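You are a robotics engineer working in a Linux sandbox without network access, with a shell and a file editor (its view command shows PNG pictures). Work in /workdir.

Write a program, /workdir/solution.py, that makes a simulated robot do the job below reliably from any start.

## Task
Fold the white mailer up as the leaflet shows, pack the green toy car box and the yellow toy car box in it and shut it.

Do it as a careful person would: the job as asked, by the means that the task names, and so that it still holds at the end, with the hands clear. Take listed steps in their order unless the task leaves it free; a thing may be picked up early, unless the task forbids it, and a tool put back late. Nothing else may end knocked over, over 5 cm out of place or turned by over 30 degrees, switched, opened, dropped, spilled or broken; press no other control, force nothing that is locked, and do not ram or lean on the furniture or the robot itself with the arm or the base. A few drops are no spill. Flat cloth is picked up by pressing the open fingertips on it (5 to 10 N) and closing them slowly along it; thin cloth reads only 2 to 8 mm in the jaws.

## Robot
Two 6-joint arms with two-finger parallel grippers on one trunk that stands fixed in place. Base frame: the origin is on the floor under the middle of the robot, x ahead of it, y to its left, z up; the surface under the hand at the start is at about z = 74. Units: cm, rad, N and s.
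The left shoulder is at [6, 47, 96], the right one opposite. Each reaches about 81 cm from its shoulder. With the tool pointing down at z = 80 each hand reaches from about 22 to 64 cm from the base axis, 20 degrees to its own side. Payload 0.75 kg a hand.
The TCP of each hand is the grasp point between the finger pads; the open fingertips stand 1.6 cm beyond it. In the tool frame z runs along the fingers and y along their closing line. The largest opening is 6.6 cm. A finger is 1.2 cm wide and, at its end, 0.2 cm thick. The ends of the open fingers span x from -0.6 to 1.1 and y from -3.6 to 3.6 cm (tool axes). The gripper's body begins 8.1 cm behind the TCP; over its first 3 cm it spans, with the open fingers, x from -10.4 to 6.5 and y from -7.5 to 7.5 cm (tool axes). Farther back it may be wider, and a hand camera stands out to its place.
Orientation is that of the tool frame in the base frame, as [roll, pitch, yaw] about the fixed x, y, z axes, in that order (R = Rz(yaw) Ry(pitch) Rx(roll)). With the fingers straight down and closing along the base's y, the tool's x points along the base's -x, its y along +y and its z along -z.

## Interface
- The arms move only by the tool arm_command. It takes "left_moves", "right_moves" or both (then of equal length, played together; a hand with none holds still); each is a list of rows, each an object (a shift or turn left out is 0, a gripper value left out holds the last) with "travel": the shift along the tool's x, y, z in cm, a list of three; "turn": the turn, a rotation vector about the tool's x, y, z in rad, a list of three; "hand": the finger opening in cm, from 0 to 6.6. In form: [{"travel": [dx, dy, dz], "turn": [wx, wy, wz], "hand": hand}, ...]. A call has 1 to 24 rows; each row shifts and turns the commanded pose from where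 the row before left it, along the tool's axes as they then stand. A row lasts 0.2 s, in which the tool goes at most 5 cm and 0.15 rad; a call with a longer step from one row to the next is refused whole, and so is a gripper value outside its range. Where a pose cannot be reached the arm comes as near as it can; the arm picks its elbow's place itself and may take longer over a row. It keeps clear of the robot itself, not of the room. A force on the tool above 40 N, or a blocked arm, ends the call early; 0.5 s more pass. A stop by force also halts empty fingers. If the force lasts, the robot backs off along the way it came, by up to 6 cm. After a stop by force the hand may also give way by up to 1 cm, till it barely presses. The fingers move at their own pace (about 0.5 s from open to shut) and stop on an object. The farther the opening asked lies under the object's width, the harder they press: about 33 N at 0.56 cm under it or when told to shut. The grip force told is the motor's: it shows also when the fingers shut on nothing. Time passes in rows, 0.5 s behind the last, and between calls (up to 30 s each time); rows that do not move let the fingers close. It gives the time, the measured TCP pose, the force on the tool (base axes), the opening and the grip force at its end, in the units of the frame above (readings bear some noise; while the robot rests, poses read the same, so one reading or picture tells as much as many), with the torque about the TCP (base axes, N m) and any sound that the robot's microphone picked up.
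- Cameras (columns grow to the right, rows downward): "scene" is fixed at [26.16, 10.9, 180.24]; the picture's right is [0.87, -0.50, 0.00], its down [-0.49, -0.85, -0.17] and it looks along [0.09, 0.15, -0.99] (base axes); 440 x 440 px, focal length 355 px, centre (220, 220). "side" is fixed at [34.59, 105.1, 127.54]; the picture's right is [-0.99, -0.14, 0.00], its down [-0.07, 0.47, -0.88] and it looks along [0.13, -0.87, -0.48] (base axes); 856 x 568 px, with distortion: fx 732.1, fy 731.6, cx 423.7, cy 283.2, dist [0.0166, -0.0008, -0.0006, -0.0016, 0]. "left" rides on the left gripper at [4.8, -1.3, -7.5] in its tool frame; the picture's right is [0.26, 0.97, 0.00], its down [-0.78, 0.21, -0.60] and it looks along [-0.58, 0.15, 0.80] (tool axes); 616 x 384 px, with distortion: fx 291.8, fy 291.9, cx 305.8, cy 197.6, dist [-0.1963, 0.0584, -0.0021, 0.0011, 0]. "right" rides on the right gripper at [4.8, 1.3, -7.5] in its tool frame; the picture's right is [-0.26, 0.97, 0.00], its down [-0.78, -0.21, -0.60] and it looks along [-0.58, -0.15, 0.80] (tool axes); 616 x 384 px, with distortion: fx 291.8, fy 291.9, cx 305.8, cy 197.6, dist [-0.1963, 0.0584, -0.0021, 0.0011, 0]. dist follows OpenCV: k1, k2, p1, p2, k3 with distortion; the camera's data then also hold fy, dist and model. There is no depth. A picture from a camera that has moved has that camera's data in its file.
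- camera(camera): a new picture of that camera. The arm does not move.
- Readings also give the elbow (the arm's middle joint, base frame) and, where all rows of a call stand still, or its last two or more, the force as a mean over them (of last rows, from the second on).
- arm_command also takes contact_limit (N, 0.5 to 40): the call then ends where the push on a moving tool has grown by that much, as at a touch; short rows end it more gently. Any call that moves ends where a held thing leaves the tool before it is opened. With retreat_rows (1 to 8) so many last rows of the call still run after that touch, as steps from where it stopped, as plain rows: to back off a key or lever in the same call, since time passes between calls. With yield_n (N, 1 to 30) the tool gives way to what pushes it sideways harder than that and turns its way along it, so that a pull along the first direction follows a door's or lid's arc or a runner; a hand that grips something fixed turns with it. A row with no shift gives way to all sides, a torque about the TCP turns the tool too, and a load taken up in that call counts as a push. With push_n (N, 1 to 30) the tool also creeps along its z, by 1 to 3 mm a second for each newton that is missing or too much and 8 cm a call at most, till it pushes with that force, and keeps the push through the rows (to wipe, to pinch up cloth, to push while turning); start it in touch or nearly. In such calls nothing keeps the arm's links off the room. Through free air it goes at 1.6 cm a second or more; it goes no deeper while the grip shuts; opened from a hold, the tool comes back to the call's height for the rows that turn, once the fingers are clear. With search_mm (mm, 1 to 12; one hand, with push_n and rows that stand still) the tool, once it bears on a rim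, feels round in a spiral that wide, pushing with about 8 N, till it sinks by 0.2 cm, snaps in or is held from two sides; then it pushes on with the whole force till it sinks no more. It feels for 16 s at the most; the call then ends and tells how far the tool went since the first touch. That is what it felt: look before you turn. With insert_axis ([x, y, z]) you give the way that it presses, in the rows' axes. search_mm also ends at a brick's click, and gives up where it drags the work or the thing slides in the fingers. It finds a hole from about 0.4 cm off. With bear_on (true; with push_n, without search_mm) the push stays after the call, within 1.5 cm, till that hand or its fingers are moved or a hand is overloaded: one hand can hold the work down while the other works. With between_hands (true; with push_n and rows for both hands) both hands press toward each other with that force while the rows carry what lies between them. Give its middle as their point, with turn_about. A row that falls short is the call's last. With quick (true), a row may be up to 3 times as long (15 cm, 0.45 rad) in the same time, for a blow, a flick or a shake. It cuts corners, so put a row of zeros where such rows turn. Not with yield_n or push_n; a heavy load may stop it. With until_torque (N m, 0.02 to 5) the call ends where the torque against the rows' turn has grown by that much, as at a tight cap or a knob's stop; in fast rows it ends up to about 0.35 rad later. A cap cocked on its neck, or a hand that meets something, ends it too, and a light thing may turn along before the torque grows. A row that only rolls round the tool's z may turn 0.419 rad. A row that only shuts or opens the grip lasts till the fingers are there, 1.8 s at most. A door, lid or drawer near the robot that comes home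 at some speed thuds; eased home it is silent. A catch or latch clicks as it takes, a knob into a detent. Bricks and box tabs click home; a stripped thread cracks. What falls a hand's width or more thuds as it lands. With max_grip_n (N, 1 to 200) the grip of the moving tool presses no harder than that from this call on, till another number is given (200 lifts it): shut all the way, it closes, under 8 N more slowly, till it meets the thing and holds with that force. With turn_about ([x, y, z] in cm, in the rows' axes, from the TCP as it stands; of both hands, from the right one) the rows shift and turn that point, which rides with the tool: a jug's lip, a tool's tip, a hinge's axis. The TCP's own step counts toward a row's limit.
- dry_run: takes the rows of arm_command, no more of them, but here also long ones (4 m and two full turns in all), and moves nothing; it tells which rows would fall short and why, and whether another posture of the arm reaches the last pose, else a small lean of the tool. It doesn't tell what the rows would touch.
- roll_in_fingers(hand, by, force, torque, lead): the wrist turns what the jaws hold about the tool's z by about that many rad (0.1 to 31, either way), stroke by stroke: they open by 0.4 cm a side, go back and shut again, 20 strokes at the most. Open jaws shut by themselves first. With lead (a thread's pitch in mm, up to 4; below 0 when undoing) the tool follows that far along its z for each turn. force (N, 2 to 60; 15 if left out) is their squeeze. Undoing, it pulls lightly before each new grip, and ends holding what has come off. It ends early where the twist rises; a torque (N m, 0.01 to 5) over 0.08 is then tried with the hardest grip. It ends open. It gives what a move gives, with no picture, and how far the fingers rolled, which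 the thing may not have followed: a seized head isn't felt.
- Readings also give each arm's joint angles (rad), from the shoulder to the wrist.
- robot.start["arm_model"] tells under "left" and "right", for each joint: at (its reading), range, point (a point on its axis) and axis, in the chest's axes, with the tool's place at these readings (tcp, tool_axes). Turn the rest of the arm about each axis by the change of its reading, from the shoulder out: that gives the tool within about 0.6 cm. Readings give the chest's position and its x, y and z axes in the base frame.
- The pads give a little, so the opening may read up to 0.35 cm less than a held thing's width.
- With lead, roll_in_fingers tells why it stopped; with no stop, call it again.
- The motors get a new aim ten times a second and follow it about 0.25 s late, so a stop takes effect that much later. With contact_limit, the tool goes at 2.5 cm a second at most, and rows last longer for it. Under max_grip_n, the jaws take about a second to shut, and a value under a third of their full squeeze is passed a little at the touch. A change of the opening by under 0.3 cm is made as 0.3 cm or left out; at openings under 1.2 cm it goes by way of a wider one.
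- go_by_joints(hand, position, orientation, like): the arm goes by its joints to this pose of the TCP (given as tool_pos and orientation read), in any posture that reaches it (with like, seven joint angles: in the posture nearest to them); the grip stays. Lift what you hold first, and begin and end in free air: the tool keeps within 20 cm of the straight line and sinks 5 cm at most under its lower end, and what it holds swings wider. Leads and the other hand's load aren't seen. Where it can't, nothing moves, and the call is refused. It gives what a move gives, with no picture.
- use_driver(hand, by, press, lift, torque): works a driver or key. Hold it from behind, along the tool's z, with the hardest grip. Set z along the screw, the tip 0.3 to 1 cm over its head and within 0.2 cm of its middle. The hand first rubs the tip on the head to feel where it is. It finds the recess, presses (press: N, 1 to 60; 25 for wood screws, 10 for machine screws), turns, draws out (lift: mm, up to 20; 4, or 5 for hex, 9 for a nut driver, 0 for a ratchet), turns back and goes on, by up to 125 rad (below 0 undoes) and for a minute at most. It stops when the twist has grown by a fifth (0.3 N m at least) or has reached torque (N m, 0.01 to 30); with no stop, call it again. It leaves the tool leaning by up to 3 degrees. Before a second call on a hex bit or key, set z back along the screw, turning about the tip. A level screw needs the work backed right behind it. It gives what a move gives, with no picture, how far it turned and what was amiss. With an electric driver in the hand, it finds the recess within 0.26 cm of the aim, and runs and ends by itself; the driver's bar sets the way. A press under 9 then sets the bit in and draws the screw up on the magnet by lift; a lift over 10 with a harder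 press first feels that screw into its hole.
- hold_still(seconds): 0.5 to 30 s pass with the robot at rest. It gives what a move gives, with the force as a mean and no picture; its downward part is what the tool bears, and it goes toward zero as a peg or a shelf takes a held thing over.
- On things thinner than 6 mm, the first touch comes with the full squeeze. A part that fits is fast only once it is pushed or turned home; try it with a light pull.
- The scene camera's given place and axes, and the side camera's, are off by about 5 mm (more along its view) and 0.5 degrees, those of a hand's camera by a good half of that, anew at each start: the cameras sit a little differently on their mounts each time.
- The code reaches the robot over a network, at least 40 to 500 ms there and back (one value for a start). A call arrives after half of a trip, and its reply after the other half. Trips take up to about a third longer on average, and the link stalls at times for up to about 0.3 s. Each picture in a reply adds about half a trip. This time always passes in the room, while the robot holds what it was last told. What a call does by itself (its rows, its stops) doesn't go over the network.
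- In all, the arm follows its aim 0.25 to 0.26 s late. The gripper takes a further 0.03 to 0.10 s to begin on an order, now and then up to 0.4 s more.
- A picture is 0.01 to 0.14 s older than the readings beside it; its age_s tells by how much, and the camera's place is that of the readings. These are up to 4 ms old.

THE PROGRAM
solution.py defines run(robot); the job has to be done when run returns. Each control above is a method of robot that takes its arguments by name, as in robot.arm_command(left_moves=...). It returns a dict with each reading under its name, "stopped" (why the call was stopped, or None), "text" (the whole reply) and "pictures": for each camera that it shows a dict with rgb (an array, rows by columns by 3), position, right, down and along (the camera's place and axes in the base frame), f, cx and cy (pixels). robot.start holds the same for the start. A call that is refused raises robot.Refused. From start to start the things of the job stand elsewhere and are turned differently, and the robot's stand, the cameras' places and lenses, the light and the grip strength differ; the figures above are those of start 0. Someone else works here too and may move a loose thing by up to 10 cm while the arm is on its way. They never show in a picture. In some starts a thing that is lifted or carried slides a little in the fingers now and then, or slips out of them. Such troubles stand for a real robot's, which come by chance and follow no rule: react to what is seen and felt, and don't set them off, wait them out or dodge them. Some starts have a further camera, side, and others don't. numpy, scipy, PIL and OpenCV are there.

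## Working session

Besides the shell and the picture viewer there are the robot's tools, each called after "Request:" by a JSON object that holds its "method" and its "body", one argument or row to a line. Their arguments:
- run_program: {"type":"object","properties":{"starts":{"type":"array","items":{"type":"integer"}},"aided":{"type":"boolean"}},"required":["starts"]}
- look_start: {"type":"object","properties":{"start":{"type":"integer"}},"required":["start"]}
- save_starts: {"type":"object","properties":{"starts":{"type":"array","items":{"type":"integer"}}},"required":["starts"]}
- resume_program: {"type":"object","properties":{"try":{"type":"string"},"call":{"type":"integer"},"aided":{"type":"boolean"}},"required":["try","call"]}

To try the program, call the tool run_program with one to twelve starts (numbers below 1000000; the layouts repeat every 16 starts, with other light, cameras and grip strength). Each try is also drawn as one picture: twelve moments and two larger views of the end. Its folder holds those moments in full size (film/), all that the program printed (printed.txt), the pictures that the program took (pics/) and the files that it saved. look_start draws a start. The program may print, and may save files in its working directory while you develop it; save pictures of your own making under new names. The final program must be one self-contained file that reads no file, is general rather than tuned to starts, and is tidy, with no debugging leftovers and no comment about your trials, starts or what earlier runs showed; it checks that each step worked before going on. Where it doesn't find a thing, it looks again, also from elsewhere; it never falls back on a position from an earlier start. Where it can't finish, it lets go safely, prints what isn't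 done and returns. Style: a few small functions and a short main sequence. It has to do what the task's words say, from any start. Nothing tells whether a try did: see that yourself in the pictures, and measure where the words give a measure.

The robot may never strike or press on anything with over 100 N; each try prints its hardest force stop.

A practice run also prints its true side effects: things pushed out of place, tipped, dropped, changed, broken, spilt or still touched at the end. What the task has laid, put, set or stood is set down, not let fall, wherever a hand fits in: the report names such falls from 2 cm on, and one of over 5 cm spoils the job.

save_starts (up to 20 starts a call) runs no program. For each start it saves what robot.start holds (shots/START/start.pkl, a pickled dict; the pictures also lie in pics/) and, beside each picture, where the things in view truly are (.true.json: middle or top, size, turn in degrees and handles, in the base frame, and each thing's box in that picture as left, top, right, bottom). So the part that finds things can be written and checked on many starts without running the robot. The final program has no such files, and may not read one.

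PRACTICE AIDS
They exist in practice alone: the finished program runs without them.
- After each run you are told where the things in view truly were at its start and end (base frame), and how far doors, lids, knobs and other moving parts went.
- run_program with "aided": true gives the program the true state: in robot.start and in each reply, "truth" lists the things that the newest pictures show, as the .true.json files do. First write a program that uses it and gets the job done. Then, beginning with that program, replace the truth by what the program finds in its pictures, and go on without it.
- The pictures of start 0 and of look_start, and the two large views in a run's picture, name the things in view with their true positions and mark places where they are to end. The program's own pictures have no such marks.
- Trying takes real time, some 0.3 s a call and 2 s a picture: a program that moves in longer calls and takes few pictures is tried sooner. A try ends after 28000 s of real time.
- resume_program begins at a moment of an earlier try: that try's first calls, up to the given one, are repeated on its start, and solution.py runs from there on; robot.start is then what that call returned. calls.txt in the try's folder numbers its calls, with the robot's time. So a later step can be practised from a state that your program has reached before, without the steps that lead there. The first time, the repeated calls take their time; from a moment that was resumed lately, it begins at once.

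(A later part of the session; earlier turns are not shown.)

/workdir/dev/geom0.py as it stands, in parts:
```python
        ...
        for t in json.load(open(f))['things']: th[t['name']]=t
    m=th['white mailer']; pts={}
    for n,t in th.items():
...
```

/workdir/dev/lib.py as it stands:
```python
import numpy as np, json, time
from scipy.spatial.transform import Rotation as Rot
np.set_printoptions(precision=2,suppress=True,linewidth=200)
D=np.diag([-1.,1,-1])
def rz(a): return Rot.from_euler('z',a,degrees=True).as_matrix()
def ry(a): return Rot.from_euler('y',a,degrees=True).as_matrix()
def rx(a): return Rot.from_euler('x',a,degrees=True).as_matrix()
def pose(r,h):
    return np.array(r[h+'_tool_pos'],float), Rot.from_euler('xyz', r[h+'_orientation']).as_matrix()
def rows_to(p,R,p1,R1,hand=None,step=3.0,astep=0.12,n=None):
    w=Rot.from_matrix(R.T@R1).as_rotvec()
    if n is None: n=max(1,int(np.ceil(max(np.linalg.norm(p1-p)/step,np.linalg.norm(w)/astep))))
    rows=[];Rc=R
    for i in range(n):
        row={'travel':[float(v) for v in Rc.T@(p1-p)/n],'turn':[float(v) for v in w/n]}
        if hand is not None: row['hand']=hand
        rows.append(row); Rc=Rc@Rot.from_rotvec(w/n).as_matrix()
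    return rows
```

```bash
cd /workdir; grep -E "^(rel|\[)" runs/003_start0/printed.txt | cut -c1-150; ls runs/003_start0/pics | grep png | tr '\n' ' '
```

```text
[35, -25, 105] t 2.5 [35.01, -24.86, 104.94] [3.136, -0.009, 3.138] F [4.3, 4.3, 1.8] w 6.6 None
[62, 52, 100] t 5.3 [62.04, 51.65, 99.74] [-3.14, 0.199, 3.141] F [-11.0, -1.3, -2.6] w 6.6 None
[62, 42, 100] t 7.3 [62.17, 42.29, 99.65] [3.14, 0.201, 3.136] F [2.9, -0.3, 0.4] w 6.6 None
[64, 36, 100] t 9.2 [63.86, 36.15, 100.16] [3.136, 0.209, 3.141] F [-12.1, 2.4, -2.5] w 6.6 None
[45, 45, 100] t 12.0 [45.01, 44.54, 99.77] [-3.14, 0.009, -3.138] F [7.4, -1.7, 0.6] w 6.6 None
[36, 34, 86] t 14.2 [36.6, 34.19, 86.54] [-3.14, -0.408, 3.14] F [0.7, -0.4, 1.6] w 6.6 None
[40, 22, 86] t 16.5 [39.52, 22.33, 85.57] [3.135, -0.452, 3.141] F [-6.6, 2.9, -0.1] w 6.6 None
[48, 34, 86] t 18.8 [47.62, 33.65, 85.84] [3.14, -0.441, -3.126] F [-7.9, 1.4, 0.4] w 6.6 None
[46, 22, 86] t 20.9 [45.97, 22.43, 85.95] [-3.142, -0.436, 3.124] F [-8.2, 4.0, -0.4] w 6.6 None
[33, 22, 86] t 23.1 [33.61, 21.83, 85.69] [3.133, -0.441, -3.141] F [5.9, -2.4, -1.3] w 6.6 None
[30, 58, 90] t 27.0 [29.37, 57.19, 89.47] [-3.114, -0.004, -3.129] F [3.2, 0.9, -0.4] w 0.0 None
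[30, 58, 90] t 31.6 [29.64, 58.17, 90.09] [3.14, 0.005, 1.576] F [0.7, -1.1, -2.9] w 0.0 None
[30, 58, 90] t 33.2 [29.9, 58.16, 90.22] [3.136, -0.003, 1.566] F [-3.8, -1.0, 0.0] w 6.6 None
[30, 55, 80] t 37.3 [30.7, 55.38, 80.45] [3.129, 0.014, 3.138] F [-0.3, 0.7, 2.2] w 0.0 None
rel[0, 0, -0.5] t 38.2 [30.75, 55.28, 79.92] [3.133, 0.016, -3.142] F [0.4, 0.5, 2.4] w 0.0 None
rel[0, 0, -0.5] t 39.2 [30.7, 55.26, 79.38] [3.133, 0.017, -3.142] F [1.1, -0.6, 2.5] w 0.0 None
rel[0, 0, -0.5] t 40.2 [30.63, 55.24, 78.91] [3.133, 0.017, -3.142] F [1.0, -0.4, 2.6] w 0.0 None
rel[0, 0, -0.5] t 41.3 [30.6, 55.22, 78.41] [3.135, 0.017, -3.142] F [0.8, 0.4, 2.4] w 0.0 None
rel[0, 0, -0.5] t 42.3 [30.59, 55.2, 77.88] [3.135, 0.016, 3.14] F [0.2, 0.0, 2.8] w 0.0 None
rel[0, 0, -0.5] t 43.3 [30.63, 55.24, 77.45] [3.135, 0.016, 3.14] F [0.4, 0.7, 2.2] w 0.0 None
rel[0, 0, -0.5] t 44.3 [30.65, 55.23, 76.93] [3.135, 0.016, 3.14] F [-0.1, 0.1, 1.7] w 0.0 None
rel[0, 0, -0.5] t 45.2 [30.64, 55.21, 76.4] [3.135, 0.014, 3.14] F [0.1, -0.4, 1.9] w 0.0 None
rel[0, 0, -0.5] t 46.2 [30.67, 55.22, 75.96] [3.135, 0.016, 3.14] F [0.1, 0.9, 1.6] w 0.0 None
rel[0, 0, -0.5] t 47.2 [30.67, 55.26, 75.59] [3.135, 0.016, 3.14] F [-4.4, -1.7, 20.7] w 0.0 None
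rel[0, 0, -0.5] t 48.7 [30.68, 55.14, 75.62] [3.134, 0.017, 3.138] F [-1.9, -0.6, 3.8] w 0.0 stopped in row 1 (left hand): the force on the tool passe
rel[0, 0, -0.5] t 49.7 [30.72, 55.18, 75.58] [3.135, 0.019, 3.138] F [-6.2, -4.1, 27.2] w 0.0 None
rel[0, 0, 0] t 50.7 [30.72, 55.18, 75.58] [3.135, 0.019, 3.138] F [-6.2, -3.7, 27.1] w 0.0 None
rel[0, 0, 0] t 51.7 [30.72, 55.18, 75.58] [3.135, 0.019, 3.138] F [-6.1, -3.5, 26.8] w 0.0 None
rel[0, 0, 0] t 52.7 [30.72, 55.18, 75.58] [3.135, 0.019, 3.138] F [-5.5, -3.7, 27.2] w 0.0 None
rel[0, 0, 0.5] t 53.7 [30.7, 55.17, 75.61] [3.135, 0.018, 3.138] F [-2.2, -3.2, 10.3] w 0.0 None
rel[0, 0, 0.5] t 54.7 [30.54, 55.16, 75.67] [3.138, 0.01, 3.142] F [1.8, -0.5, -4.7] w 0.0 None
rel[0, 0, 0.5] t 55.7 [30.56, 55.19, 76.26] [3.136, 0.014, 3.141] F [2.8, 0.5, -4.1] w 0.0 None
rel[0, 0, 0.5] t 56.7 [30.47, 55.21, 76.68] [3.138, 0.01, -3.142] F [0.8, 1.4, -4.3] w 0.0 None
rel[0, 0, 0.5] t 57.7 [30.53, 55.2, 77.26] [3.137, 0.012, -3.142] F [2.3, 1.0, -4.4] w 0.0 None
rel[0, 0, 0.5] t 58.8 [30.5, 55.19, 77.74] [3.137, 0.012, -3.142] F [2.4, 0.6, -4.3] w 0.0 None
rel[0, 0.2, 0] t 59.8 [30.43, 55.3, 77.77] [3.138, 0.01, -3.142] F [0.6, -0.3, -2.7] w 0.0 None
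rel[0, 0.2, 0] t 60.8 [30.37, 55.46, 77.77] [3.138, 0.01, -3.142] F [0.5, -1.1, -2.6] w 0.0 None
rel[0, 0.2, 0] t 61.8 [30.3, 55.61, 77.81] [3.138, 0.007, 3.14] F [-2.1, -0.6, -2.8] w 0.0 None
rel[0, 0.2, 0] t 62.8 [30.32, 55.86, 77.84] [3.138, 0.009, 3.14] F [-1.6, -1.6, -0.9] w 0.0 None
rel[0, 0.2, 0] t 63.8 [30.29, 56.04, 77.84] [3.138, 0.011, 3.14] F [-2.5, -1.4, -1.5] w 0.0 None
rel[0, -0.2, 0] t 64.8 [30.4, 56.07, 77.9] [3.136, 0.011, 3.14] F [-3.0, -1.6, -1.5] w 0.0 None
rel[0, -0.2, 0] t 65.8 [30.42, 55.94, 77.88] [3.136, 0.011, 3.138] F [-0.6, 1.5, -1.5] w 0.0 None
rel[0, -0.2, 0] t 66.8 [30.51, 55.73, 77.92] [3.136, 0.012, 3.14] F [1.7, 1.9, -3.4] w 0.0 None
rel[0, -0.2, 0] t 67.8 [30.58, 55.55, 77.96] [3.136, 0.012, 3.14] F [2.0, 1.9, -3.1] w 0.0 None
rel[0, -0.2, 0] t 68.8 [30.68, 55.48, 77.94] [3.136, 0.015, 3.139] F [3.2, 2.5, -1.9] w 0.0 None
rel[0.2, 0, 0] t 69.8 [30.69, 55.46, 77.94] [3.136, 0.015, 3.139] F [0.1, 1.8, -2.9] w 0.0 None
rel[0.2, 0, 0] t 70.8 [30.72, 55.25, 77.97] [3.136, 0.012, 3.14] F [-2.7, 0.0, -1.2] w 0.0 None
rel[0.2, 0, 0] t 71.8 [31.02, 55.33, 78.07] [3.135, 0.017, 3.14] F [-3.9, -0.5, 0.6] w 0.0 None
rel[0.2, 0, 0] t 72.8 [31.23, 55.27, 78.08] [3.135, 0.017, 3.14] F [-4.2, -0.9, 2.1] w 0.0 None
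rel[0.2, 0, 0] t 73.8 [31.35, 55.32, 78.0] [3.135, 0.017, 3.14] F [-3.6, 1.2, 1.7] w 0.0 None
rel[-0.2, 0, 0] t 74.8 [31.35, 55.31, 78.0] [3.135, 0.017, 3.142] F [-1.4, 0.1, 0.9] w 0.0 None
rel[-0.2, 0, 0] t 75.8 [31.36, 55.32, 78.0] [3.135, 0.017, 3.142] F [0.8, 0.6, -0.1] w 0.0 None
rel[-0.2, 0, 0] t 76.8 [31.2, 55.24, 77.94] [3.137, 0.016, 3.141] F [4.0, 0.4, -1.3] w 0.0 None
rel[-0.2, 0, 0] t 77.8 [30.93, 55.24, 77.83] [3.136, 0.012, -3.142] F [3.9, 0.8, -2.3] w 0.0 None
rel[-0.2, 0, 0] t 78.8 [30.77, 55.19, 77.96] [3.136, 0.014, 3.141] F [3.8, 1.0, -4.1] w 0.0 None
rel[0, 0, -4] t 81.2 [30.93, 55.24, 75.62] [3.133, 0.026, -3.141] F [1.0, -1.1, 6.0] w 0.0 stopped in row 8 (left hand): the force on the tool changed
rel[0, 0, 0] t 82.2 [30.93, 55.23, 75.63] [3.129, 0.025, 3.138] F [2.9, -0.8, 1.4] w 0.0 None
rel[0, 0, 0] t 84.0 [30.94, 55.24, 75.61] [3.129, 0.026, 3.138] F [-2.7, -2.2, 12.9] w 0.0 None
rel[0, 0, 5] t 85.2 [30.32, 55.17, 79.82] [3.133, 0.004, 3.14] F [-0.6, -1.1, -3.4] w 0.0 None
000_left.png 000_right.png 000_scene.png 000_side.png 004_left.png 006_left.png 008_left.png 012_left.png 014_left.png 017_left.png 019_left.png 021_left.png 024_side.png 025_left.png 027_side.png 030_side.png 
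```

```bash
cd /workdir; python3 -c "
import cv2, numpy as np
P='runs/003_start0/pics/'
a=[cv2.imread(P+f'{n}_left.png')[::-1,::-1] for n in ('004','006','008')]
a=[cv2.resize(x[60:384,150:520],None,fx=1.7,fy=1.7,interpolation=cv2.INTER_CUBIC) for x in a]
b=[cv2.imread(P+f'{n}_side.png') for n in ('024','027','030')]
b=[cv2.resize(x[0:568,208:856],a[0].shape[1::-1],interpolation=cv2.INTER_CUBIC) for x in b]
cv2.imwrite('view/a.png',np.vstack([np.hstack(a),np.hstack(b)]))
"
```

```text
(no output)
```

View /workdir/view/a.png

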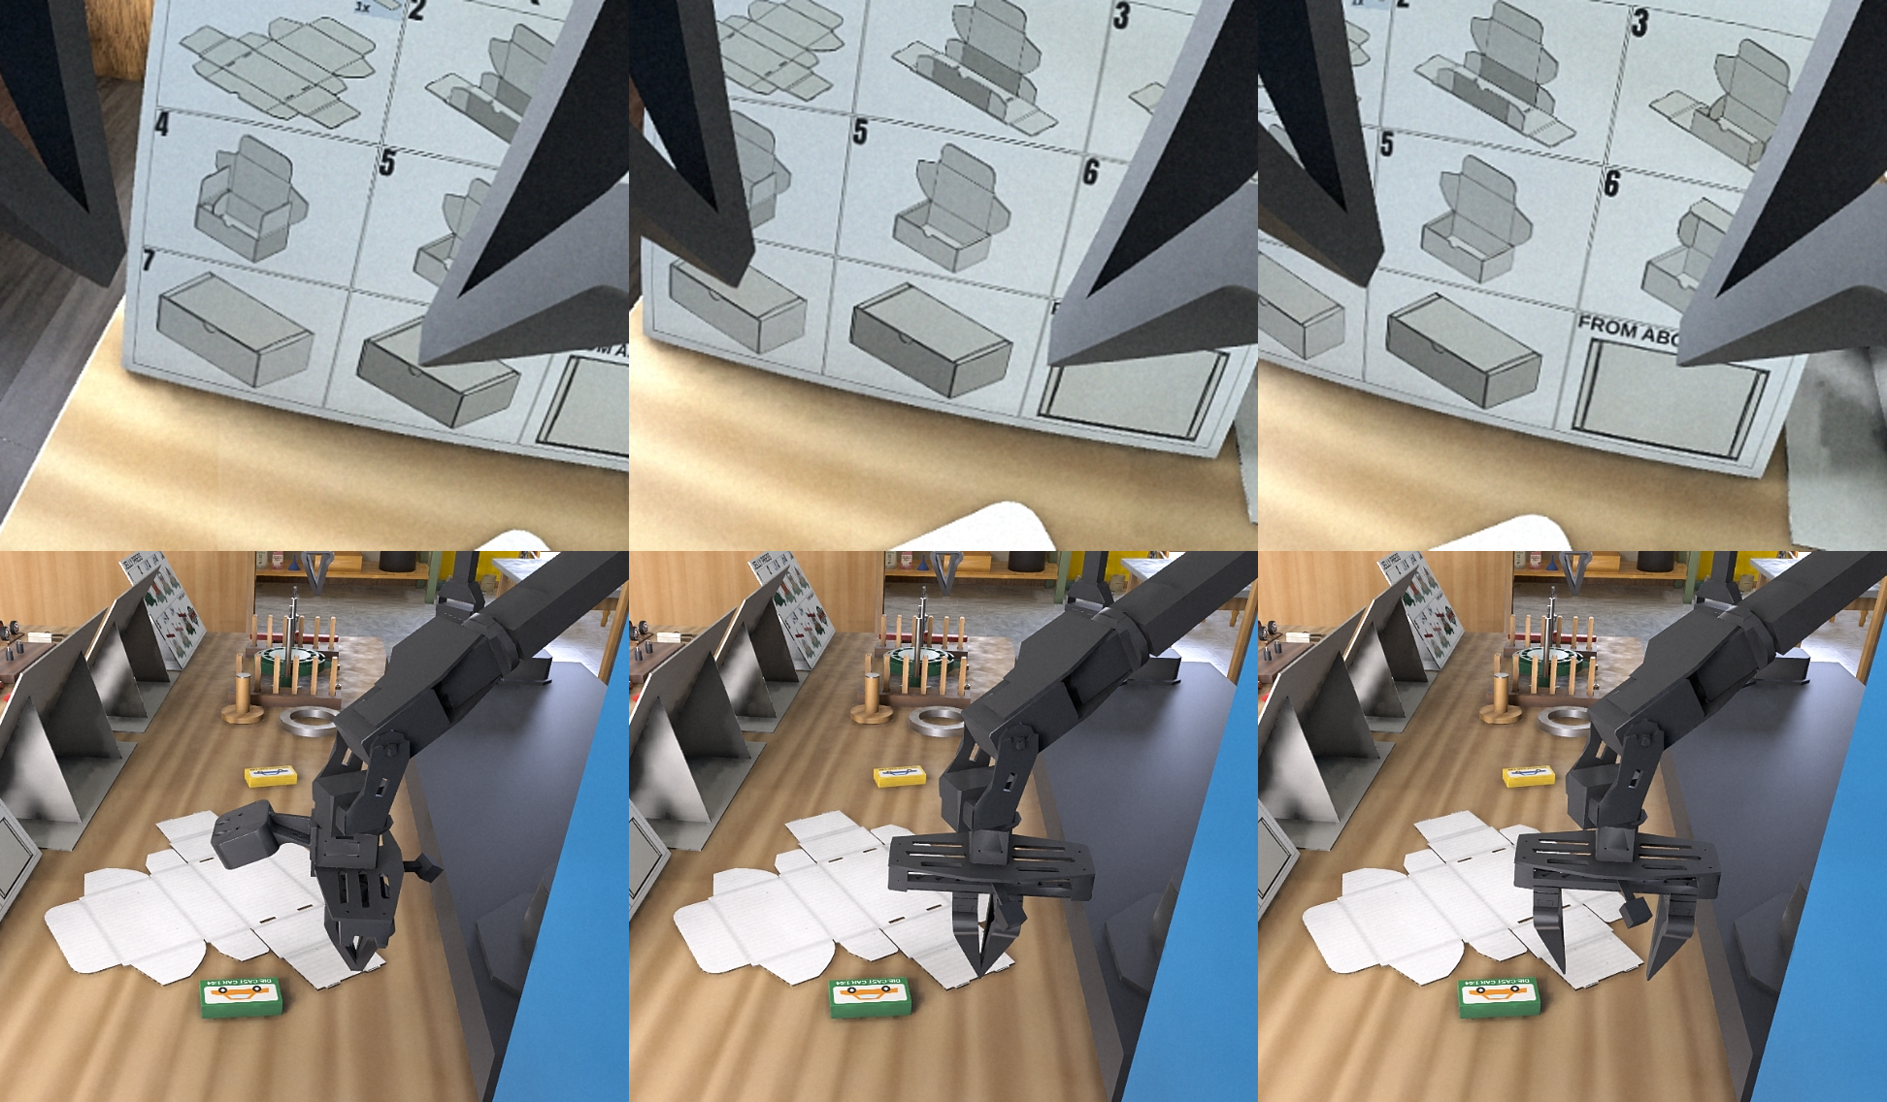

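```bash
cd /workdir; cat >> dev/lib.py <<'EOF'
import cv2
def load_pic(path):
    c=json.load(open(path+'.json')); c['rgb']=cv2.imread(path+'.png')[...,::-1].copy(); return c
def camR(c):
    M=np.array([c['right'],c['down'],c['along']],float); U,_,Vt=np.linalg.svd(M); return U@Vt
def project(c,P,R=None,pos=None):
    R=camR(c) if R is None else R
    pos=np.array(c['position']) if pos is None else pos
    q=(np.asarray(P,float)-pos)@R.T
    z=np.maximum(q[...,2],1e-3)
    x,y=q[...,0]/z,q[...,1]/z
    if 'dist' in c:
        k1,k2,p1,p2,k3=c['dist']; r2=x*x+y*y; g=1+r2*(k1+r2*(k2+r2*k3))
        x,y=x*g+2*p1*x*y+p2*(r2+2*x*x), y*g+p1*(r2+2*y*y)+2*p2*x*y
    return np.stack([c['f']*x+c['cx'],c.get('fy',c['f'])*y+c['cy']],-1)
def rectify(c,pose3,ur=(-24,24),vr=(-14,30),res=25,z=74.3,R=None,pos=None):
    u=np.arange(ur[0],ur[1],1/res); v=np.arange(vr[1],vr[0],-1/res)
    U,V=np.meshgrid(u,v); a=pose3[2]
    P=np.stack([pose3[0]+U*np.cos(a)-V*np.sin(a),pose3[1]+U*np.sin(a)+V*np.cos(a),0*U+z],-1)
    m=project(c,P,R,pos).astype(np.float32)
    return cv2.remap(c['rgb'],m[...,0],m[...,1],cv2.INTER_CUBIC)
EOF
python3 -c "
import sys; sys.path.insert(0,'dev')
from lib import *
sp=np.load('dev/startposes.npy')
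o=[rectify(load_pic('runs/003_start0/pics/'+n),sp[0],res=12) for n in ('012_left','014_left','017_left','019_left','021_left','000_side')]
cv2.imwrite('view/a.png',np.vstack([np.hstack(o[:3]),np.hstack(o[3:])])[...,::-1])
"
```

```text
(no output)
```

View /workdir/view/a.png

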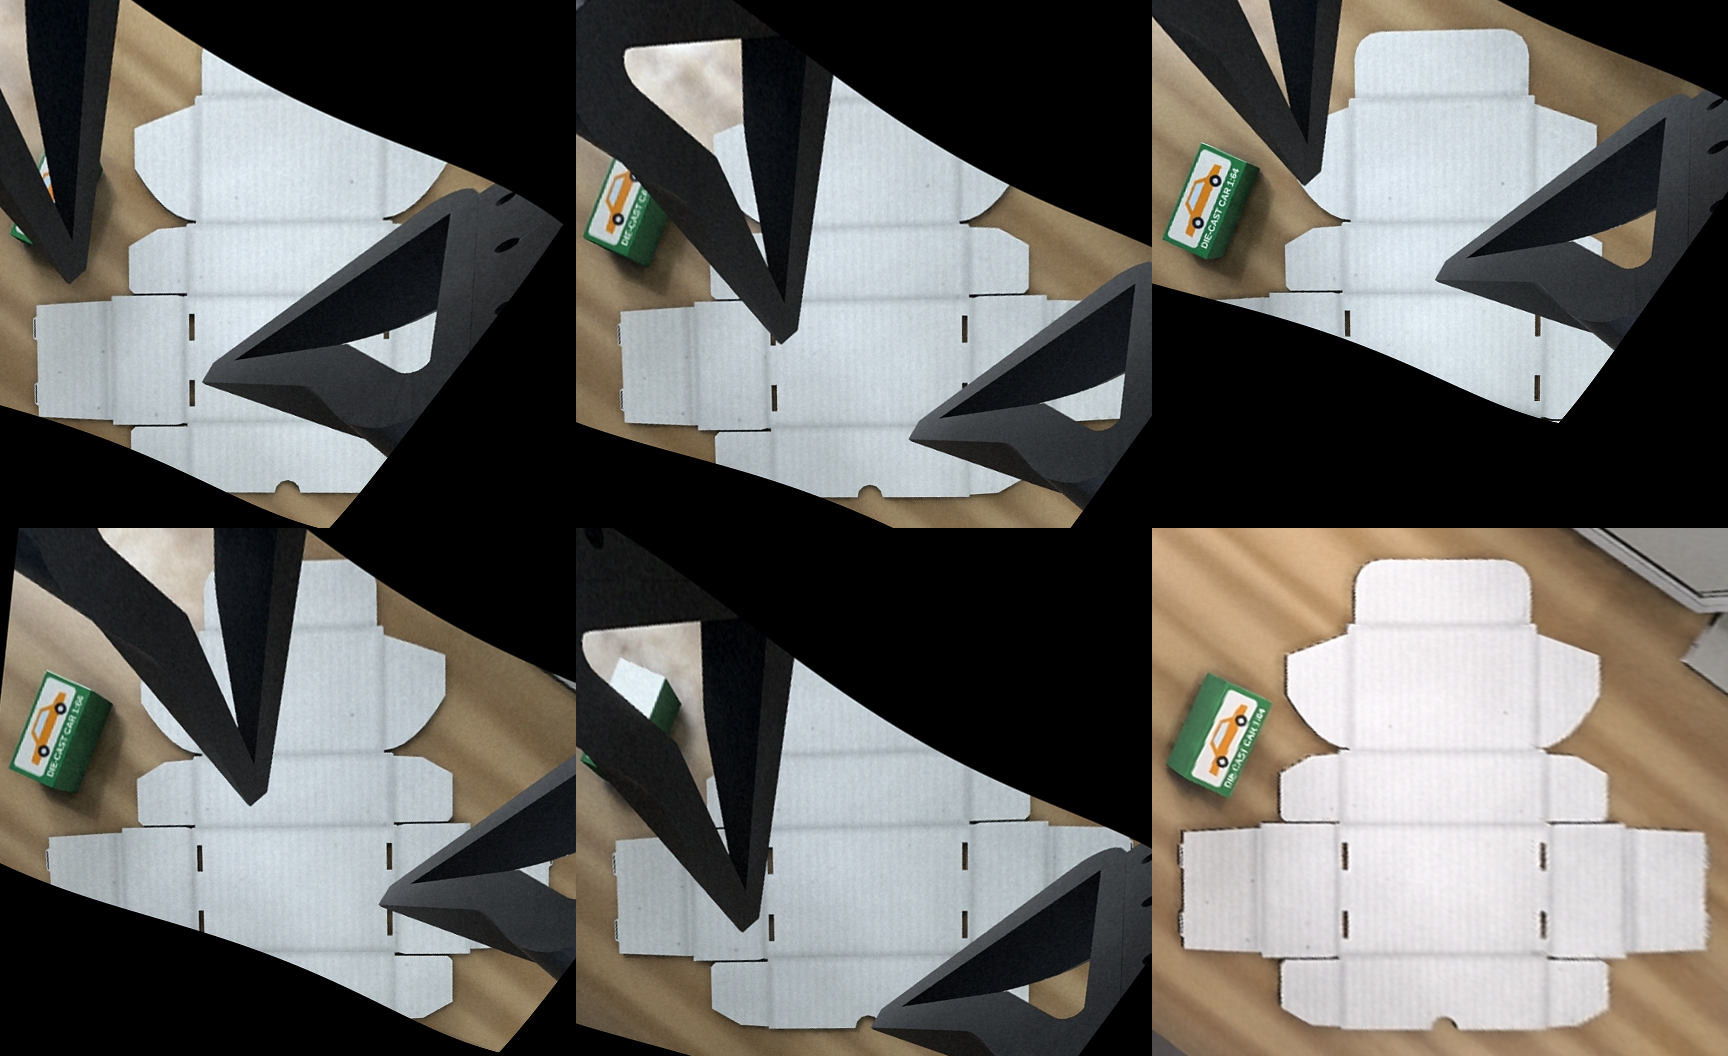

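```bash
cd /workdir; python3 -c "
import sys; sys.path.insert(0,'dev')
from lib import *
sp=np.load('dev/startposes.npy')
def g(n,ur,vr,res=36):
    im=rectify(load_pic('runs/003_start0/pics/'+n),sp[0],ur,vr,res=res).copy()
    for u in range(ur[0],ur[1]):
        for v in range(vr[0],vr[1]):
            x,y=int((u-ur[0])*res),int((vr[1]-v)*res)
            cv2.circle(im,(x,y),2 if (u%5==0 and v%5==0) else 1,(255,0,0),-1)
            if u%5==0 and v%5==0: cv2.putText(im,f'{u},{v}',(x+3,y-3),0,0.4,(255,0,0))
    return im
cv2.imwrite('view/a.png',np.hstack([g('012_left',(-23,2),(-13,14)),g('019_left',(-2,16),(3,30))])[...,::-1])
"
```

```text
(no output)
```

View /workdir/view/a.png

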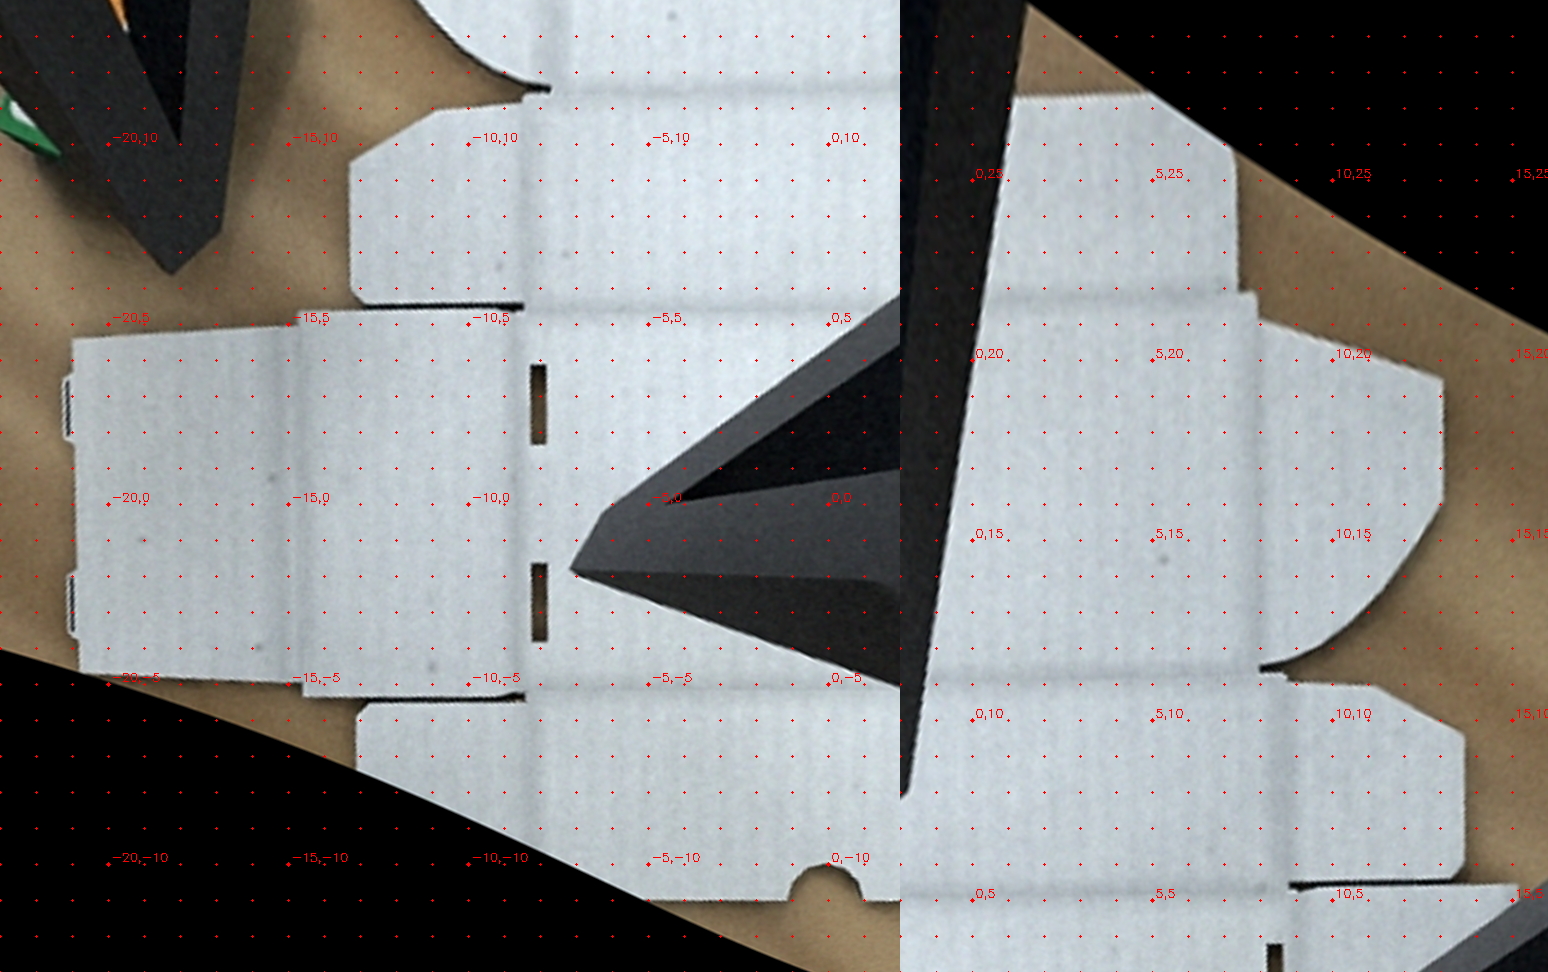

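```bash
cd /workdir; ls runs/003_start0/film | tr '\n' ' '; python3 -c "
from PIL import Image; import glob
for f in sorted(glob.glob('runs/003_start0/film/*'))[:2]+['runs/003_start0/film.png']: print(f,Image.open(f).size)"; cat > dev/kin.py <<'EOF'
import numpy as np
from scipy.spatial.transform import Rotation as Rot
LO=np.array([-3.054,-1.815,0.035,-3.054,-1.8326,-3.054]);HI=np.array([3.054,1.2217,3.1067,3.054,2.199,3.054])
def Ry(a): c,s=np.cos(a),np.sin(a); return np.array([[c,0,s],[0,1,0],[-s,0,c]])
def Rz(a): c,s=np.cos(a),np.sin(a); return np.array([[c,-s,0],[s,c,0],[0,0,1]])
M=np.diag([1.,-1,1])
def fk(h,q):
    """q: 6 joints. right arm canonical; left mirrored"""
    R=Rz(q[0])@Ry(q[1]); p=np.array([6,-47,96.])+R@[5.955,0,30]; e=p.copy()
    R=R@Ry(q[2]); p=p+R@[0,0,30]; w=p.copy()
    R=R@Rz(q[3])@Ry(q[4])@Rz(q[5]); p=p+R@[0,0,19.97]
    if h=='left': return M@p,M@R@M,M@e,M@w
    return p,R,e,w
def ik(h,p,R):
    if h=='left': p,R=M@p,M@R@M
    w=p-R[:,2]*19.97-[6,-47,96]
    q0=np.arctan2(w[1],w[0]); r=np.hypot(w[0],w[1]); d=np.hypot(r,w[2]); L1=np.hypot(5.955,30); off=np.arctan2(5.955,30)
    if d>L1+30-0.01: return None,d
    bend=np.arccos((d*d-L1*L1-900)/(2*L1*30))
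    q1=np.arctan2(r,w[2])-np.arctan2(30*np.sin(bend),L1+30*np.cos(bend))-off; q2=bend+off
    W=(Rz(q0)@Ry(q1+q2)).T@R
    q3,q4,q5=Rot.from_matrix(W).as_euler('ZYZ')
    if abs(q3)>np.pi/2+0.8 and q4<1.0:
        q3,q4,q5=q3-np.sign(q3)*np.pi,-q4,q5-np.sign(q5)*np.pi
    return np.array([q0,q1,q2,q3,q4,q5]),d
if __name__=='__main__':
    import pickle
    for s in (0,4):
        d=pickle.load(open(f'/workdir/shots/{s}/start.pkl','rb'))
        for h in('left','right'):
            q=np.delete(d[h+'_joint angles'],2); p,R,e,w=fk(h,q)
            print(p.round(2),d[h+'_tool_pos'],Rot.from_matrix(R).as_euler('xyz').round(3),d[h+'_orientation'],ik(h,p,R)[0].round(3),q)
    print(Rot.from_matrix(fk('left',[-0.316, 0.279, 2.461, -0.01, 0.374, -0.309])[1]).as_euler('xyz'),fk('left',[-0.316, 0.279, 2.461, -0.01, 0.374, -0.309])[0])
EOF
python3 dev/kin.py
```

```text
00_0s.png 01_5s.png 02_19s.png 03_27s.png 04_32s.png 05_43s.png 06_49s.png 07_59s.png 08_64s.png 09_70s.png 10_81s.png 11_85s.png runs/003_start0/film/00_0s.png (640, 400)
runs/003_start0/film/01_5s.png (640, 400)
runs/003_start0/film.png (1280, 1000)
[ 33.01  47.23 103.49] [33.0, 47.22, 103.48] [ 3.14  -0.019 -3.14 ] [3.14, -0.019, -3.14] [-0.007 -0.276  1.948 -0.002  1.489 -0.005] [-0.007 -0.276  1.948 -0.002  1.489 -0.005]
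[28.65  0.37 99.09] [28.64, 0.38, 99.1] [-3.121 -0.013 -3.129] [-3.121, -0.012, -3.129] [1.124 0.663 0.805 0.002 1.698 1.112] [1.124 0.663 0.805 0.002 1.698 1.112]
[ 30.32  39.1  105.45] [30.35, 39.13, 105.44] [ 3.136 -0.018  3.14 ] [3.135, -0.017, 3.14] [ 0.314 -0.328  1.929  0.     1.56   0.312] [ 0.314 -0.328  1.929  0.     1.56   0.312]
[ 41.02 -55.87  96.09] [40.99, -55.86, 96.09] [ 3.135 -0.027  3.14 ] [3.134, -0.028, 3.14] [-0.248  0.075  1.815  0.     1.279 -0.246] [-0.248  0.075  1.815  0.     1.279 -0.246]
[3.12948039 0.02507909 3.13918242] [30.9412703  55.23145568 75.62452113]
```

View /workdir/runs/003_start0/film.png

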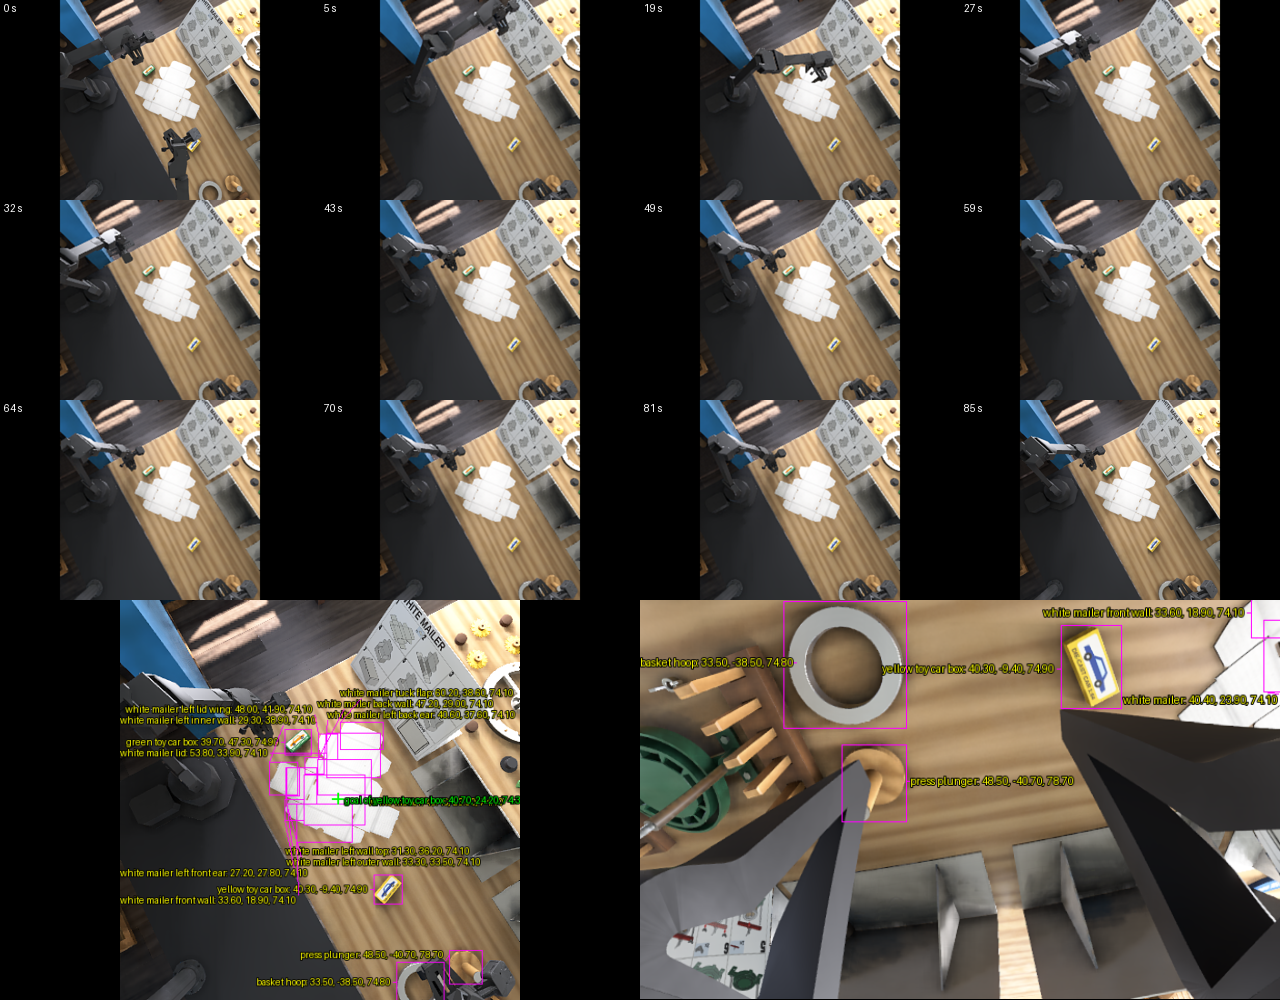

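```bash
cd /workdir; cat > dev/bot.py <<'EOF'
from lib import *
import re, pickle, glob, os, kin
HANDS=('left','right')
def unit(v): v=np.asarray(v,float); return v/np.linalg.norm(v)
def aim(z,y):
    """tool rotation with fingers along z and closing line as near y as can be"""
    z=unit(z); x=unit(np.cross(y,z)); return np.column_stack([x,np.cross(z,x),z])
def interp(a,b,t):
    return a[0]+(b[0]-a[0])*t, a[1]@Rot.from_rotvec(Rot.from_matrix(a[1].T@b[1]).as_rotvec()*t).as_matrix()
class Bot:
    def __init__(s,robot,resume=None):
        s.robot=robot; s.r=robot.start; s.mem={}; s.n=0
        s.cmd={h:pose(s.r,h) for h in HANDS} if 'left_tool_pos' in s.r else {}
        if resume:
            st=pickle.load(open(f'/workdir/runs/{resume[0]}/state/{resume[1]}.pkl','rb'))
            s.cmd,s.mem,s.n=st['cmd'],st['mem'],st['n']; s.r=st['r']
        os.makedirs('state',exist_ok=True)
    def mark(s,name):
        s.take(s.robot.hold_still(seconds=0.5))
        pickle.dump(dict(cmd=s.cmd,mem=s.mem,n=s.n,r={k:v for k,v in s.r.items() if k!='pictures'}),open(f'state/{name}.pkl','wb'))
        print('MARK',name,'call',s.n)
    def take(s,r): s.r=r; s.n+=1; return r
    def pose(s,h): return pose(s.r,h)
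    def force(s,h): return np.array(s.r[h+'_contact_force'])
    def show(s,h,tag=''):
        p,R=s.pose(h); c=s.cmd[h]
        print(f"{s.n} {tag} {h[0]} p{p} e{p-c[0]} de{np.degrees(Rot.from_matrix(R@c[1].T).as_rotvec()).round(1)} F{s.force(h)} w{s.r[h+'_width']}",(s.r['stopped'] or '')[:70], s.r.get('sound',''))
    def rows(s,rows,**kw):
        """rows: {hand:[(p,R,grip)]} one entry per row"""
        n=max(len(v) for v in rows.values())
        for k in range(0,n,24):
            args={};seg={}
            for h,L in rows.items():
                L=(L+[L[-1]]*n)[k:min(n,k+24)]; a=s.cmd[h]; out=[]; seg[h]=[a]
                for p,R,g in L:
                    row={'travel':[float(v) for v in a[1].T@(p-a[0])],'turn':[float(v) for v in Rot.from_matrix(a[1].T@R).as_rotvec()]}
                    if g is not None: row['hand']=float(g)
                    out.append(row); a=(p,R); seg[h].append(a)
                args[h+'_moves']=out
            r=s.take(s.robot.arm_command(**args,**kw))
            for h in rows: s.cmd[h]=seg[h][-1]
            extra=[l for l in r['text'].split('\n') if not re.match(r'(t:|left_|right_|chest|stops so|left joints|right joints|stopped)',l)]
            if extra: print('   >>',extra)
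            if r['stopped']:
                m=re.search(r'row (\d+)',r['stopped']); i=int(m.group(1)) if m else len(seg[h])-1
                for h in rows:
                    a,b=seg[h][i-1],seg[h][i]; d=b[0]-a[0]
                    t=(s.pose(h)[0]-a[0])@d/(d@d) if d@d>1e-6 else 1
                    s.cmd[h]=(a[0]+d*t,interp(a,b,np.clip(t,0,1))[1])
                return False
        return True
    def move(s,step=3.0,astep=0.12,tag='',quiet=False,**kw):
        way={h:kw.pop(h) for h in HANDS if h in kw}
        way={h:[w] if isinstance(w,tuple) else list(w) for h,w in way.items()}
        rows={h:[] for h in way}; cur={h:s.cmd[h] for h in way}
        for i in range(max(len(w) for w in way.values())):
            tgt={}
            for h,w in way.items():
                t=w[min(i,len(w)-1)]
                tgt[h]=(cur[h][0] if t[0] is None else np.array(t[0],float),cur[h][1] if t[1] is None else t[1],t[2] if len(t)>2 else None)
            n=max(max(1,int(np.ceil(max(np.linalg.norm(t[0]-cur[h][0])/step,Rot.from_matrix(cur[h][1].T@t[1]).magnitude()/astep)-1e-6))) for h,t in tgt.items())
            for h,t in tgt.items():
                rows[h]+=[(*interp(cur[h],t,(k+1)/n),t[2]) for k in range(n)]; cur[h]=t[:2]
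        for h,L in rows.items():
            for p,R,g in L:
                q,d=kin.ik(h,p,R)
                if q is None or (q<kin.LO).any() or (q>kin.HI).any(): print('   !! unreachable',h,p,q,round(d,1)); break
        ok=s.rows(rows,**kw)
        if not quiet:
            for h in way: s.show(h,tag)
        return ok
    def shift(s,h,d,**kw): return s.move(**{h:(s.cmd[h][0]+d,None)},**kw)
    def grip(s,h,w,**kw): return s.move(**{h:(None,None,w)},**kw)
    def cam(s,name):
        r=s.robot.camera(camera=name); s.n+=1
        if 'truth' in r: s.truth={t['name'].replace('white mailer ',''):t for t in r['truth']}
        return r['pictures'][name]
    def angles(s,*cams):
        T={}
        for c in cams or ('scene',): s.cam(c); T.update(s.truth)
        m=T.get('white mailer',{})
        print(s.n,'TRUTH',m.get('centre'),m.get('yaw'),m.get('tilt'),{''.join(w[0] for w in k.split()):round(t['now']) for k,t in sorted(T.items()) if 'now' in t})
        return T
EOF
cat > solution.py <<'EOF'
import sys; sys.path.insert(0,'/workdir/dev')
from bot import *
def run(robot):
    b=Bot(robot)
    c=robot.start['pictures']['side']; C=camR(c); P=c['position']+C[2]*27+C[1]*5
    R0=aim(C[1],C[2]*-1)
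    b.move(left=([35,60,112],D))
    b.move(left=(P,R0,6.6)); b.cam('side')
    b.move(left=(P,R0@rz(90),6.6)); b.cam('side')
    b.move(left=(P,R0@rz(90),0)); b.grip('left',0); b.cam('side')
    b.move(left=(P,R0@rz(-90),0)); b.cam('side')
    b.move(left=(P,R0,0)); b.cam('side'); b.cam('left')
    b.move(left=([35,50,105],D,6.6))
    # car
    Rc=rz(19)@D
    b.move(right=[([40.3,-9.4,85],Rc,6.6),([40.3,-9.4,76.0],Rc)])
    b.grip('right',0,max_grip_n=8)
    b.move(right=[([40.3,-9.4,82],Rc),([56,-27,82],D),([56,-27,76.1],D)])
    b.grip('right',6.6)
    b.move(right=[([56,-27,90],D),([35,-25,105],D)])
    b.mark('car')
    Rb=rz(36)@D
    b.move(left=[([40.4,23.9,90],Rb),([40.4,23.9,77],Rb)])
    b.shift('left',[0,0,-2],step=0.3,contact_limit=4)
    b.move(left=([38,2,b.cmd['left'][0][2]],D),step=1.2,push_n=4)
    b.shift('left',[0,0,10])
    b.angles('scene','side')
    b.mark('slid')
EOF
```

```text
(no output)
```

Request:
{"method": "run_program", "body": {
  "starts": [0],
  "aided": true
}}

```text
start 0: the program ran to its end; ended at 60 s after 28 calls; force stops 0; side effects: none; picture: runs/004_start0/film.png
truly, at the start (base frame, cm): white mailer middle [40.4, 23.9, 74.1], turned -54.0 degrees; green toy car box middle [39.7, 47.3, 74.9], turned 12.0 degrees; white mailer inside top [40.7, 24.2, 74.3], turned -54.0 degrees; yellow toy car box middle [40.3, -9.4, 74.9], turned 19.0 degrees; white mailer right front ear middle [40.1, 10.3, 74.1], turned to -0.0 degrees (shut 90.0, open 0.0); white mailer left inner wall middle [29.3, 38.9, 74.1], turned to 0.0 degrees (shut 90.0, open 0.0); white mailer left wall top middle [31.3, 36.2, 74.1], turned to 0.0 degrees (shut 90.0, open 0.0); white mailer front wall middle [33.6,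 18.9, 74.1], turned to 0.0 degrees (shut 90.0, open 0.0); white mailer left back ear middle [40.6, 37.6, 74.1], turned to 0.0 degrees (shut 90.0, open 0.0); white mailer left outer wall middle [33.3, 33.5, 74.1], turned to -0.0 degrees (shut 90.0, open 0.0); white mailer left lid wing middle [48.0, 41.9, 74.1], turned to 0.0 degrees (shut 90.0, open 0.0); white mailer right outer wall middle [47.4, 14.4, 74.1], turned to -0.0 degrees (shut 90.0, open 0.0); white mailer right wall top middle [49.4, 11.6, 74.1], turned to 0.0 degrees (shut 90.0, open 0.0); white mailer right inner wall middle [51.4, 9.0, 74.1], turned to 0.0 degrees (shut 90.0, open 0.0); white mailer left front ear middle [27.2, 27.8, 74.1], turned to -0.0 degrees (shut 90.0, open 0.0); white mailer back wall middle [47.2, 29.0, 74.1], turned to -0.0 degrees (shut 90.0, open 0.0)
truly, at the end (base frame, cm): white mailer middle [38.7, 10.5, 74.2], turned -57.0 degrees; green toy car box middle [39.7, 47.3, 74.9], turned 12.0 degrees; white mailer inside top [39.1, 10.7, 74.3], turned -57.0 degrees; yellow toy car box middle [31.3, -12.2, 74.9], turned 20.0 degrees; white mailer right front ear middle [37.6, -3.1, 74.2], turned to 0.0 degrees (shut 90.0, open 0.0); white mailer right outer wall middle [45.2, 0.5, 74.2], turned to -0.0 degrees (shut 90.0, open 0.0); white mailer front wall middle [31.7, 5.9, 74.2], turned to 0.0 degrees (shut 90.0, open 0.0); white mailer right wall top middle [47.0, -2.3, 74.2], turned to 0.0 degrees (shut 90.0, open 0.0); white mailer right inner wall middle [48.8, -5.1, 74.2], turned to 0.0 degrees (shut 90.0, open 0.0); white mailer right back ear middle [51.6, 5.9, 74.2], turned to 0.0 degrees (shut 90.0, open 0.0); white mailer back wall middle [45.9, 15.1, 74.2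], turned to -0.0 degrees (shut 90.0, open 0.0); white mailer left front ear middle [25.9, 15.1, 74.2], turned to 0.0 degrees (shut 90.0, open 0.0); white mailer left outer wall middle [32.3, 20.5, 74.2], turned to 0.0 degrees (shut 90.0, open 0.0); white mailer left back ear middle [39.8, 24.1, 74.2], turned to 0.0 degrees (shut 90.0, open 0.0); white mailer right lid wing middle [58.2, 11.2, 74.2], turned to 0.0 degrees (shut 90.0, open 0.0); white mailer left wall top middle [30.5, 23.4, 74.2], turned to 0.0 degrees (shut 90.0, open 0.0)
truly, parts that move: white mailer right front ear turns from 90 (shut) to 0 (open) degrees: -0 at the start, -0 to -0 on the way, 0 at the end; white mailer left inner wall turns from 90 (shut) to 0 (open) degrees: 0 at the start, 0 to 0 on the way, 0 at the end; white mailer left wall top turns from 90 (shut) to 0 (open) degrees: 0 at the start, 0 to 0 on the way, 0 at the end; white mailer front wall turns from 90 (shut) to 0 (open) degrees: 0 at the start, 0 to 0 on the way, 0 at the end; white mailer left back ear turns from 90 (shut) to 0 (open) degrees: 0 at the start, 0 to 0 on the way, 0 at the end; white mailer left outer wall turns from 90 (shut) to 0 (open) degrees: -0 at the start, -0 to -0 on the way, 0 at the end; white mailer left lid wing turns from 90 (shut) to 0 (open) degrees: 0 at the start, 0 to 0 on the way, 0 at the end; white mailer right outer wall turns from 90 (shut) to 0 (open) degrees: -0 at the start, -0 to -0 on the way, -0 at the end
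1  l p[ 34.77  60.02 111.66] e[-0.23  0.02 -0.34] de[-0.4  0.2  0. ] F[-4.4 -1.8 -3.6] w6.6  
2  l p[ 37.76  83.52 109.62] e[ 0.12 -0.49 -0.6 ] de[-1.6 -0.1  0. ] F[-4.7 -4.4 -3.8] w6.6  
4  l p[ 37.84  83.85 109.83] e[ 0.2  -0.16 -0.39] de[-1.  -0.2  0.2] F[-4.7 -4.8 -2.8] w6.6  
6  l p[ 37.9   83.93 109.9 ] e[ 0.26 -0.08 -0.32] de[-0.9 -0.2 -0. ] F[-1.  -2.   0.2] w0.0  
7  l p[ 37.9   83.93 109.9 ] e[ 0.26 -0.08 -0.32] de[-0.9 -0.2 -0. ] F[-1.  -1.   0.2] w0.0  
10  l p[ 37.91  83.83 109.74] e[ 0.27 -0.18 -0.48] de[-1.2  0.3 -0.7] F[-1.2 -2.  -1.1] w0.0  
12  l p[ 37.77  83.89 109.7 ] e[ 0.13 -0.12 -0.52] de[-1.3 -0.1  0.4] F[-3.3 -3.5 -2.5] w0.0  
15  l p[ 35.24  50.01 105.06] e[0.24 0.01 0.06] de[-0.1  0.3 -0.1] F[5.4 1.2 1.6] w6.6  
16  r p[40.56 -9.16 76.83] e[0.26 0.24 0.83] de[ 0.8 -0.2 -0.5] F[0.9 0.7 1.9] w6.6  
17  r p[40.31 -9.25 76.51] e[0.01 0.15 0.51] de[ 0.3  0.2 -0.2] F[-3.6 -3.8  1.8] w0.0  
18  r p[ 55.68 -26.77  76.32] e[-0.32  0.23  0.22] de[ 0.8  0.4 -0.2] F[-5.5 -2.5  1.8] w0.0  
19  r p[ 55.57 -26.76  76.13] e[-0.43  0.24  0.03] de[ 0.8  0.7 -0.1] F[-0.2  0.1  0.1] w6.6  
20  r p[ 35.27 -25.1  104.94] e[ 0.27 -0.1  -0.06] de[ 0.8  0.5 -0. ] F[4.9 3.2 1.6] w6.6  
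MARK car call 21
22  l p[40.99 23.67 77.3 ] e[ 0.59 -0.23  0.3 ] de[ 0.3 -0.4  0. ] F[ 0.3 -0.7  2.2] w6.6  
23  l p[40.92 23.73 76.  ] e[ 0.52 -0.17  0.  ] de[ 0.3 -0.4  0. ] F[-1.   1.8  0.7] w6.6 stopped in row 7 (left hand): the force on the tool changed by as much 
24  l p[39.76  2.59 75.89] e[ 1.76  0.59 -0.11] de[ 0.3 -1.1  1.5] F[-4.   8.5  5.2] w6.58  
25  l p[38.19  2.54 83.76] e[ 0.19  0.54 -2.24] de[2.  0.4 0.5] F[ 1.2 -1.1 -3.6] w6.6  
27 TRUTH [38.7, 10.5, 74.2] -57.0 0 {'bw': 0, 'fw': 0, 'lbe': 0, 'lfe': 0, 'low': 0, 'lwt': 0, 'l': 0, 'rbe': 0, 'rfe': 0, 'riw': 0, 'rlw': 0, 'row': 0, 'rwt': 0}
MARK slid call 28
```

```bash
cd /workdir; ls runs/004_start0/pics | grep png | tr '\n' ' '; python3 -c "
import cv2, numpy as np, glob
P='runs/004_start0/pics/'
f=sorted(glob.glob(P+'*_side.png'))[1:]
b=[cv2.imread(x) for x in f]
a=[x[0:480,130:730] for x in b]
cv2.imwrite('view/a.png',np.vstack([np.hstack(a[:3]),np.hstack(a[3:6])]))
"
```

```text
000_left.png 000_right.png 000_scene.png 000_side.png 003_side.png 006_side.png 009_side.png 013_side.png 016_side.png 017_left.png 034_scene.png 035_side.png 
```

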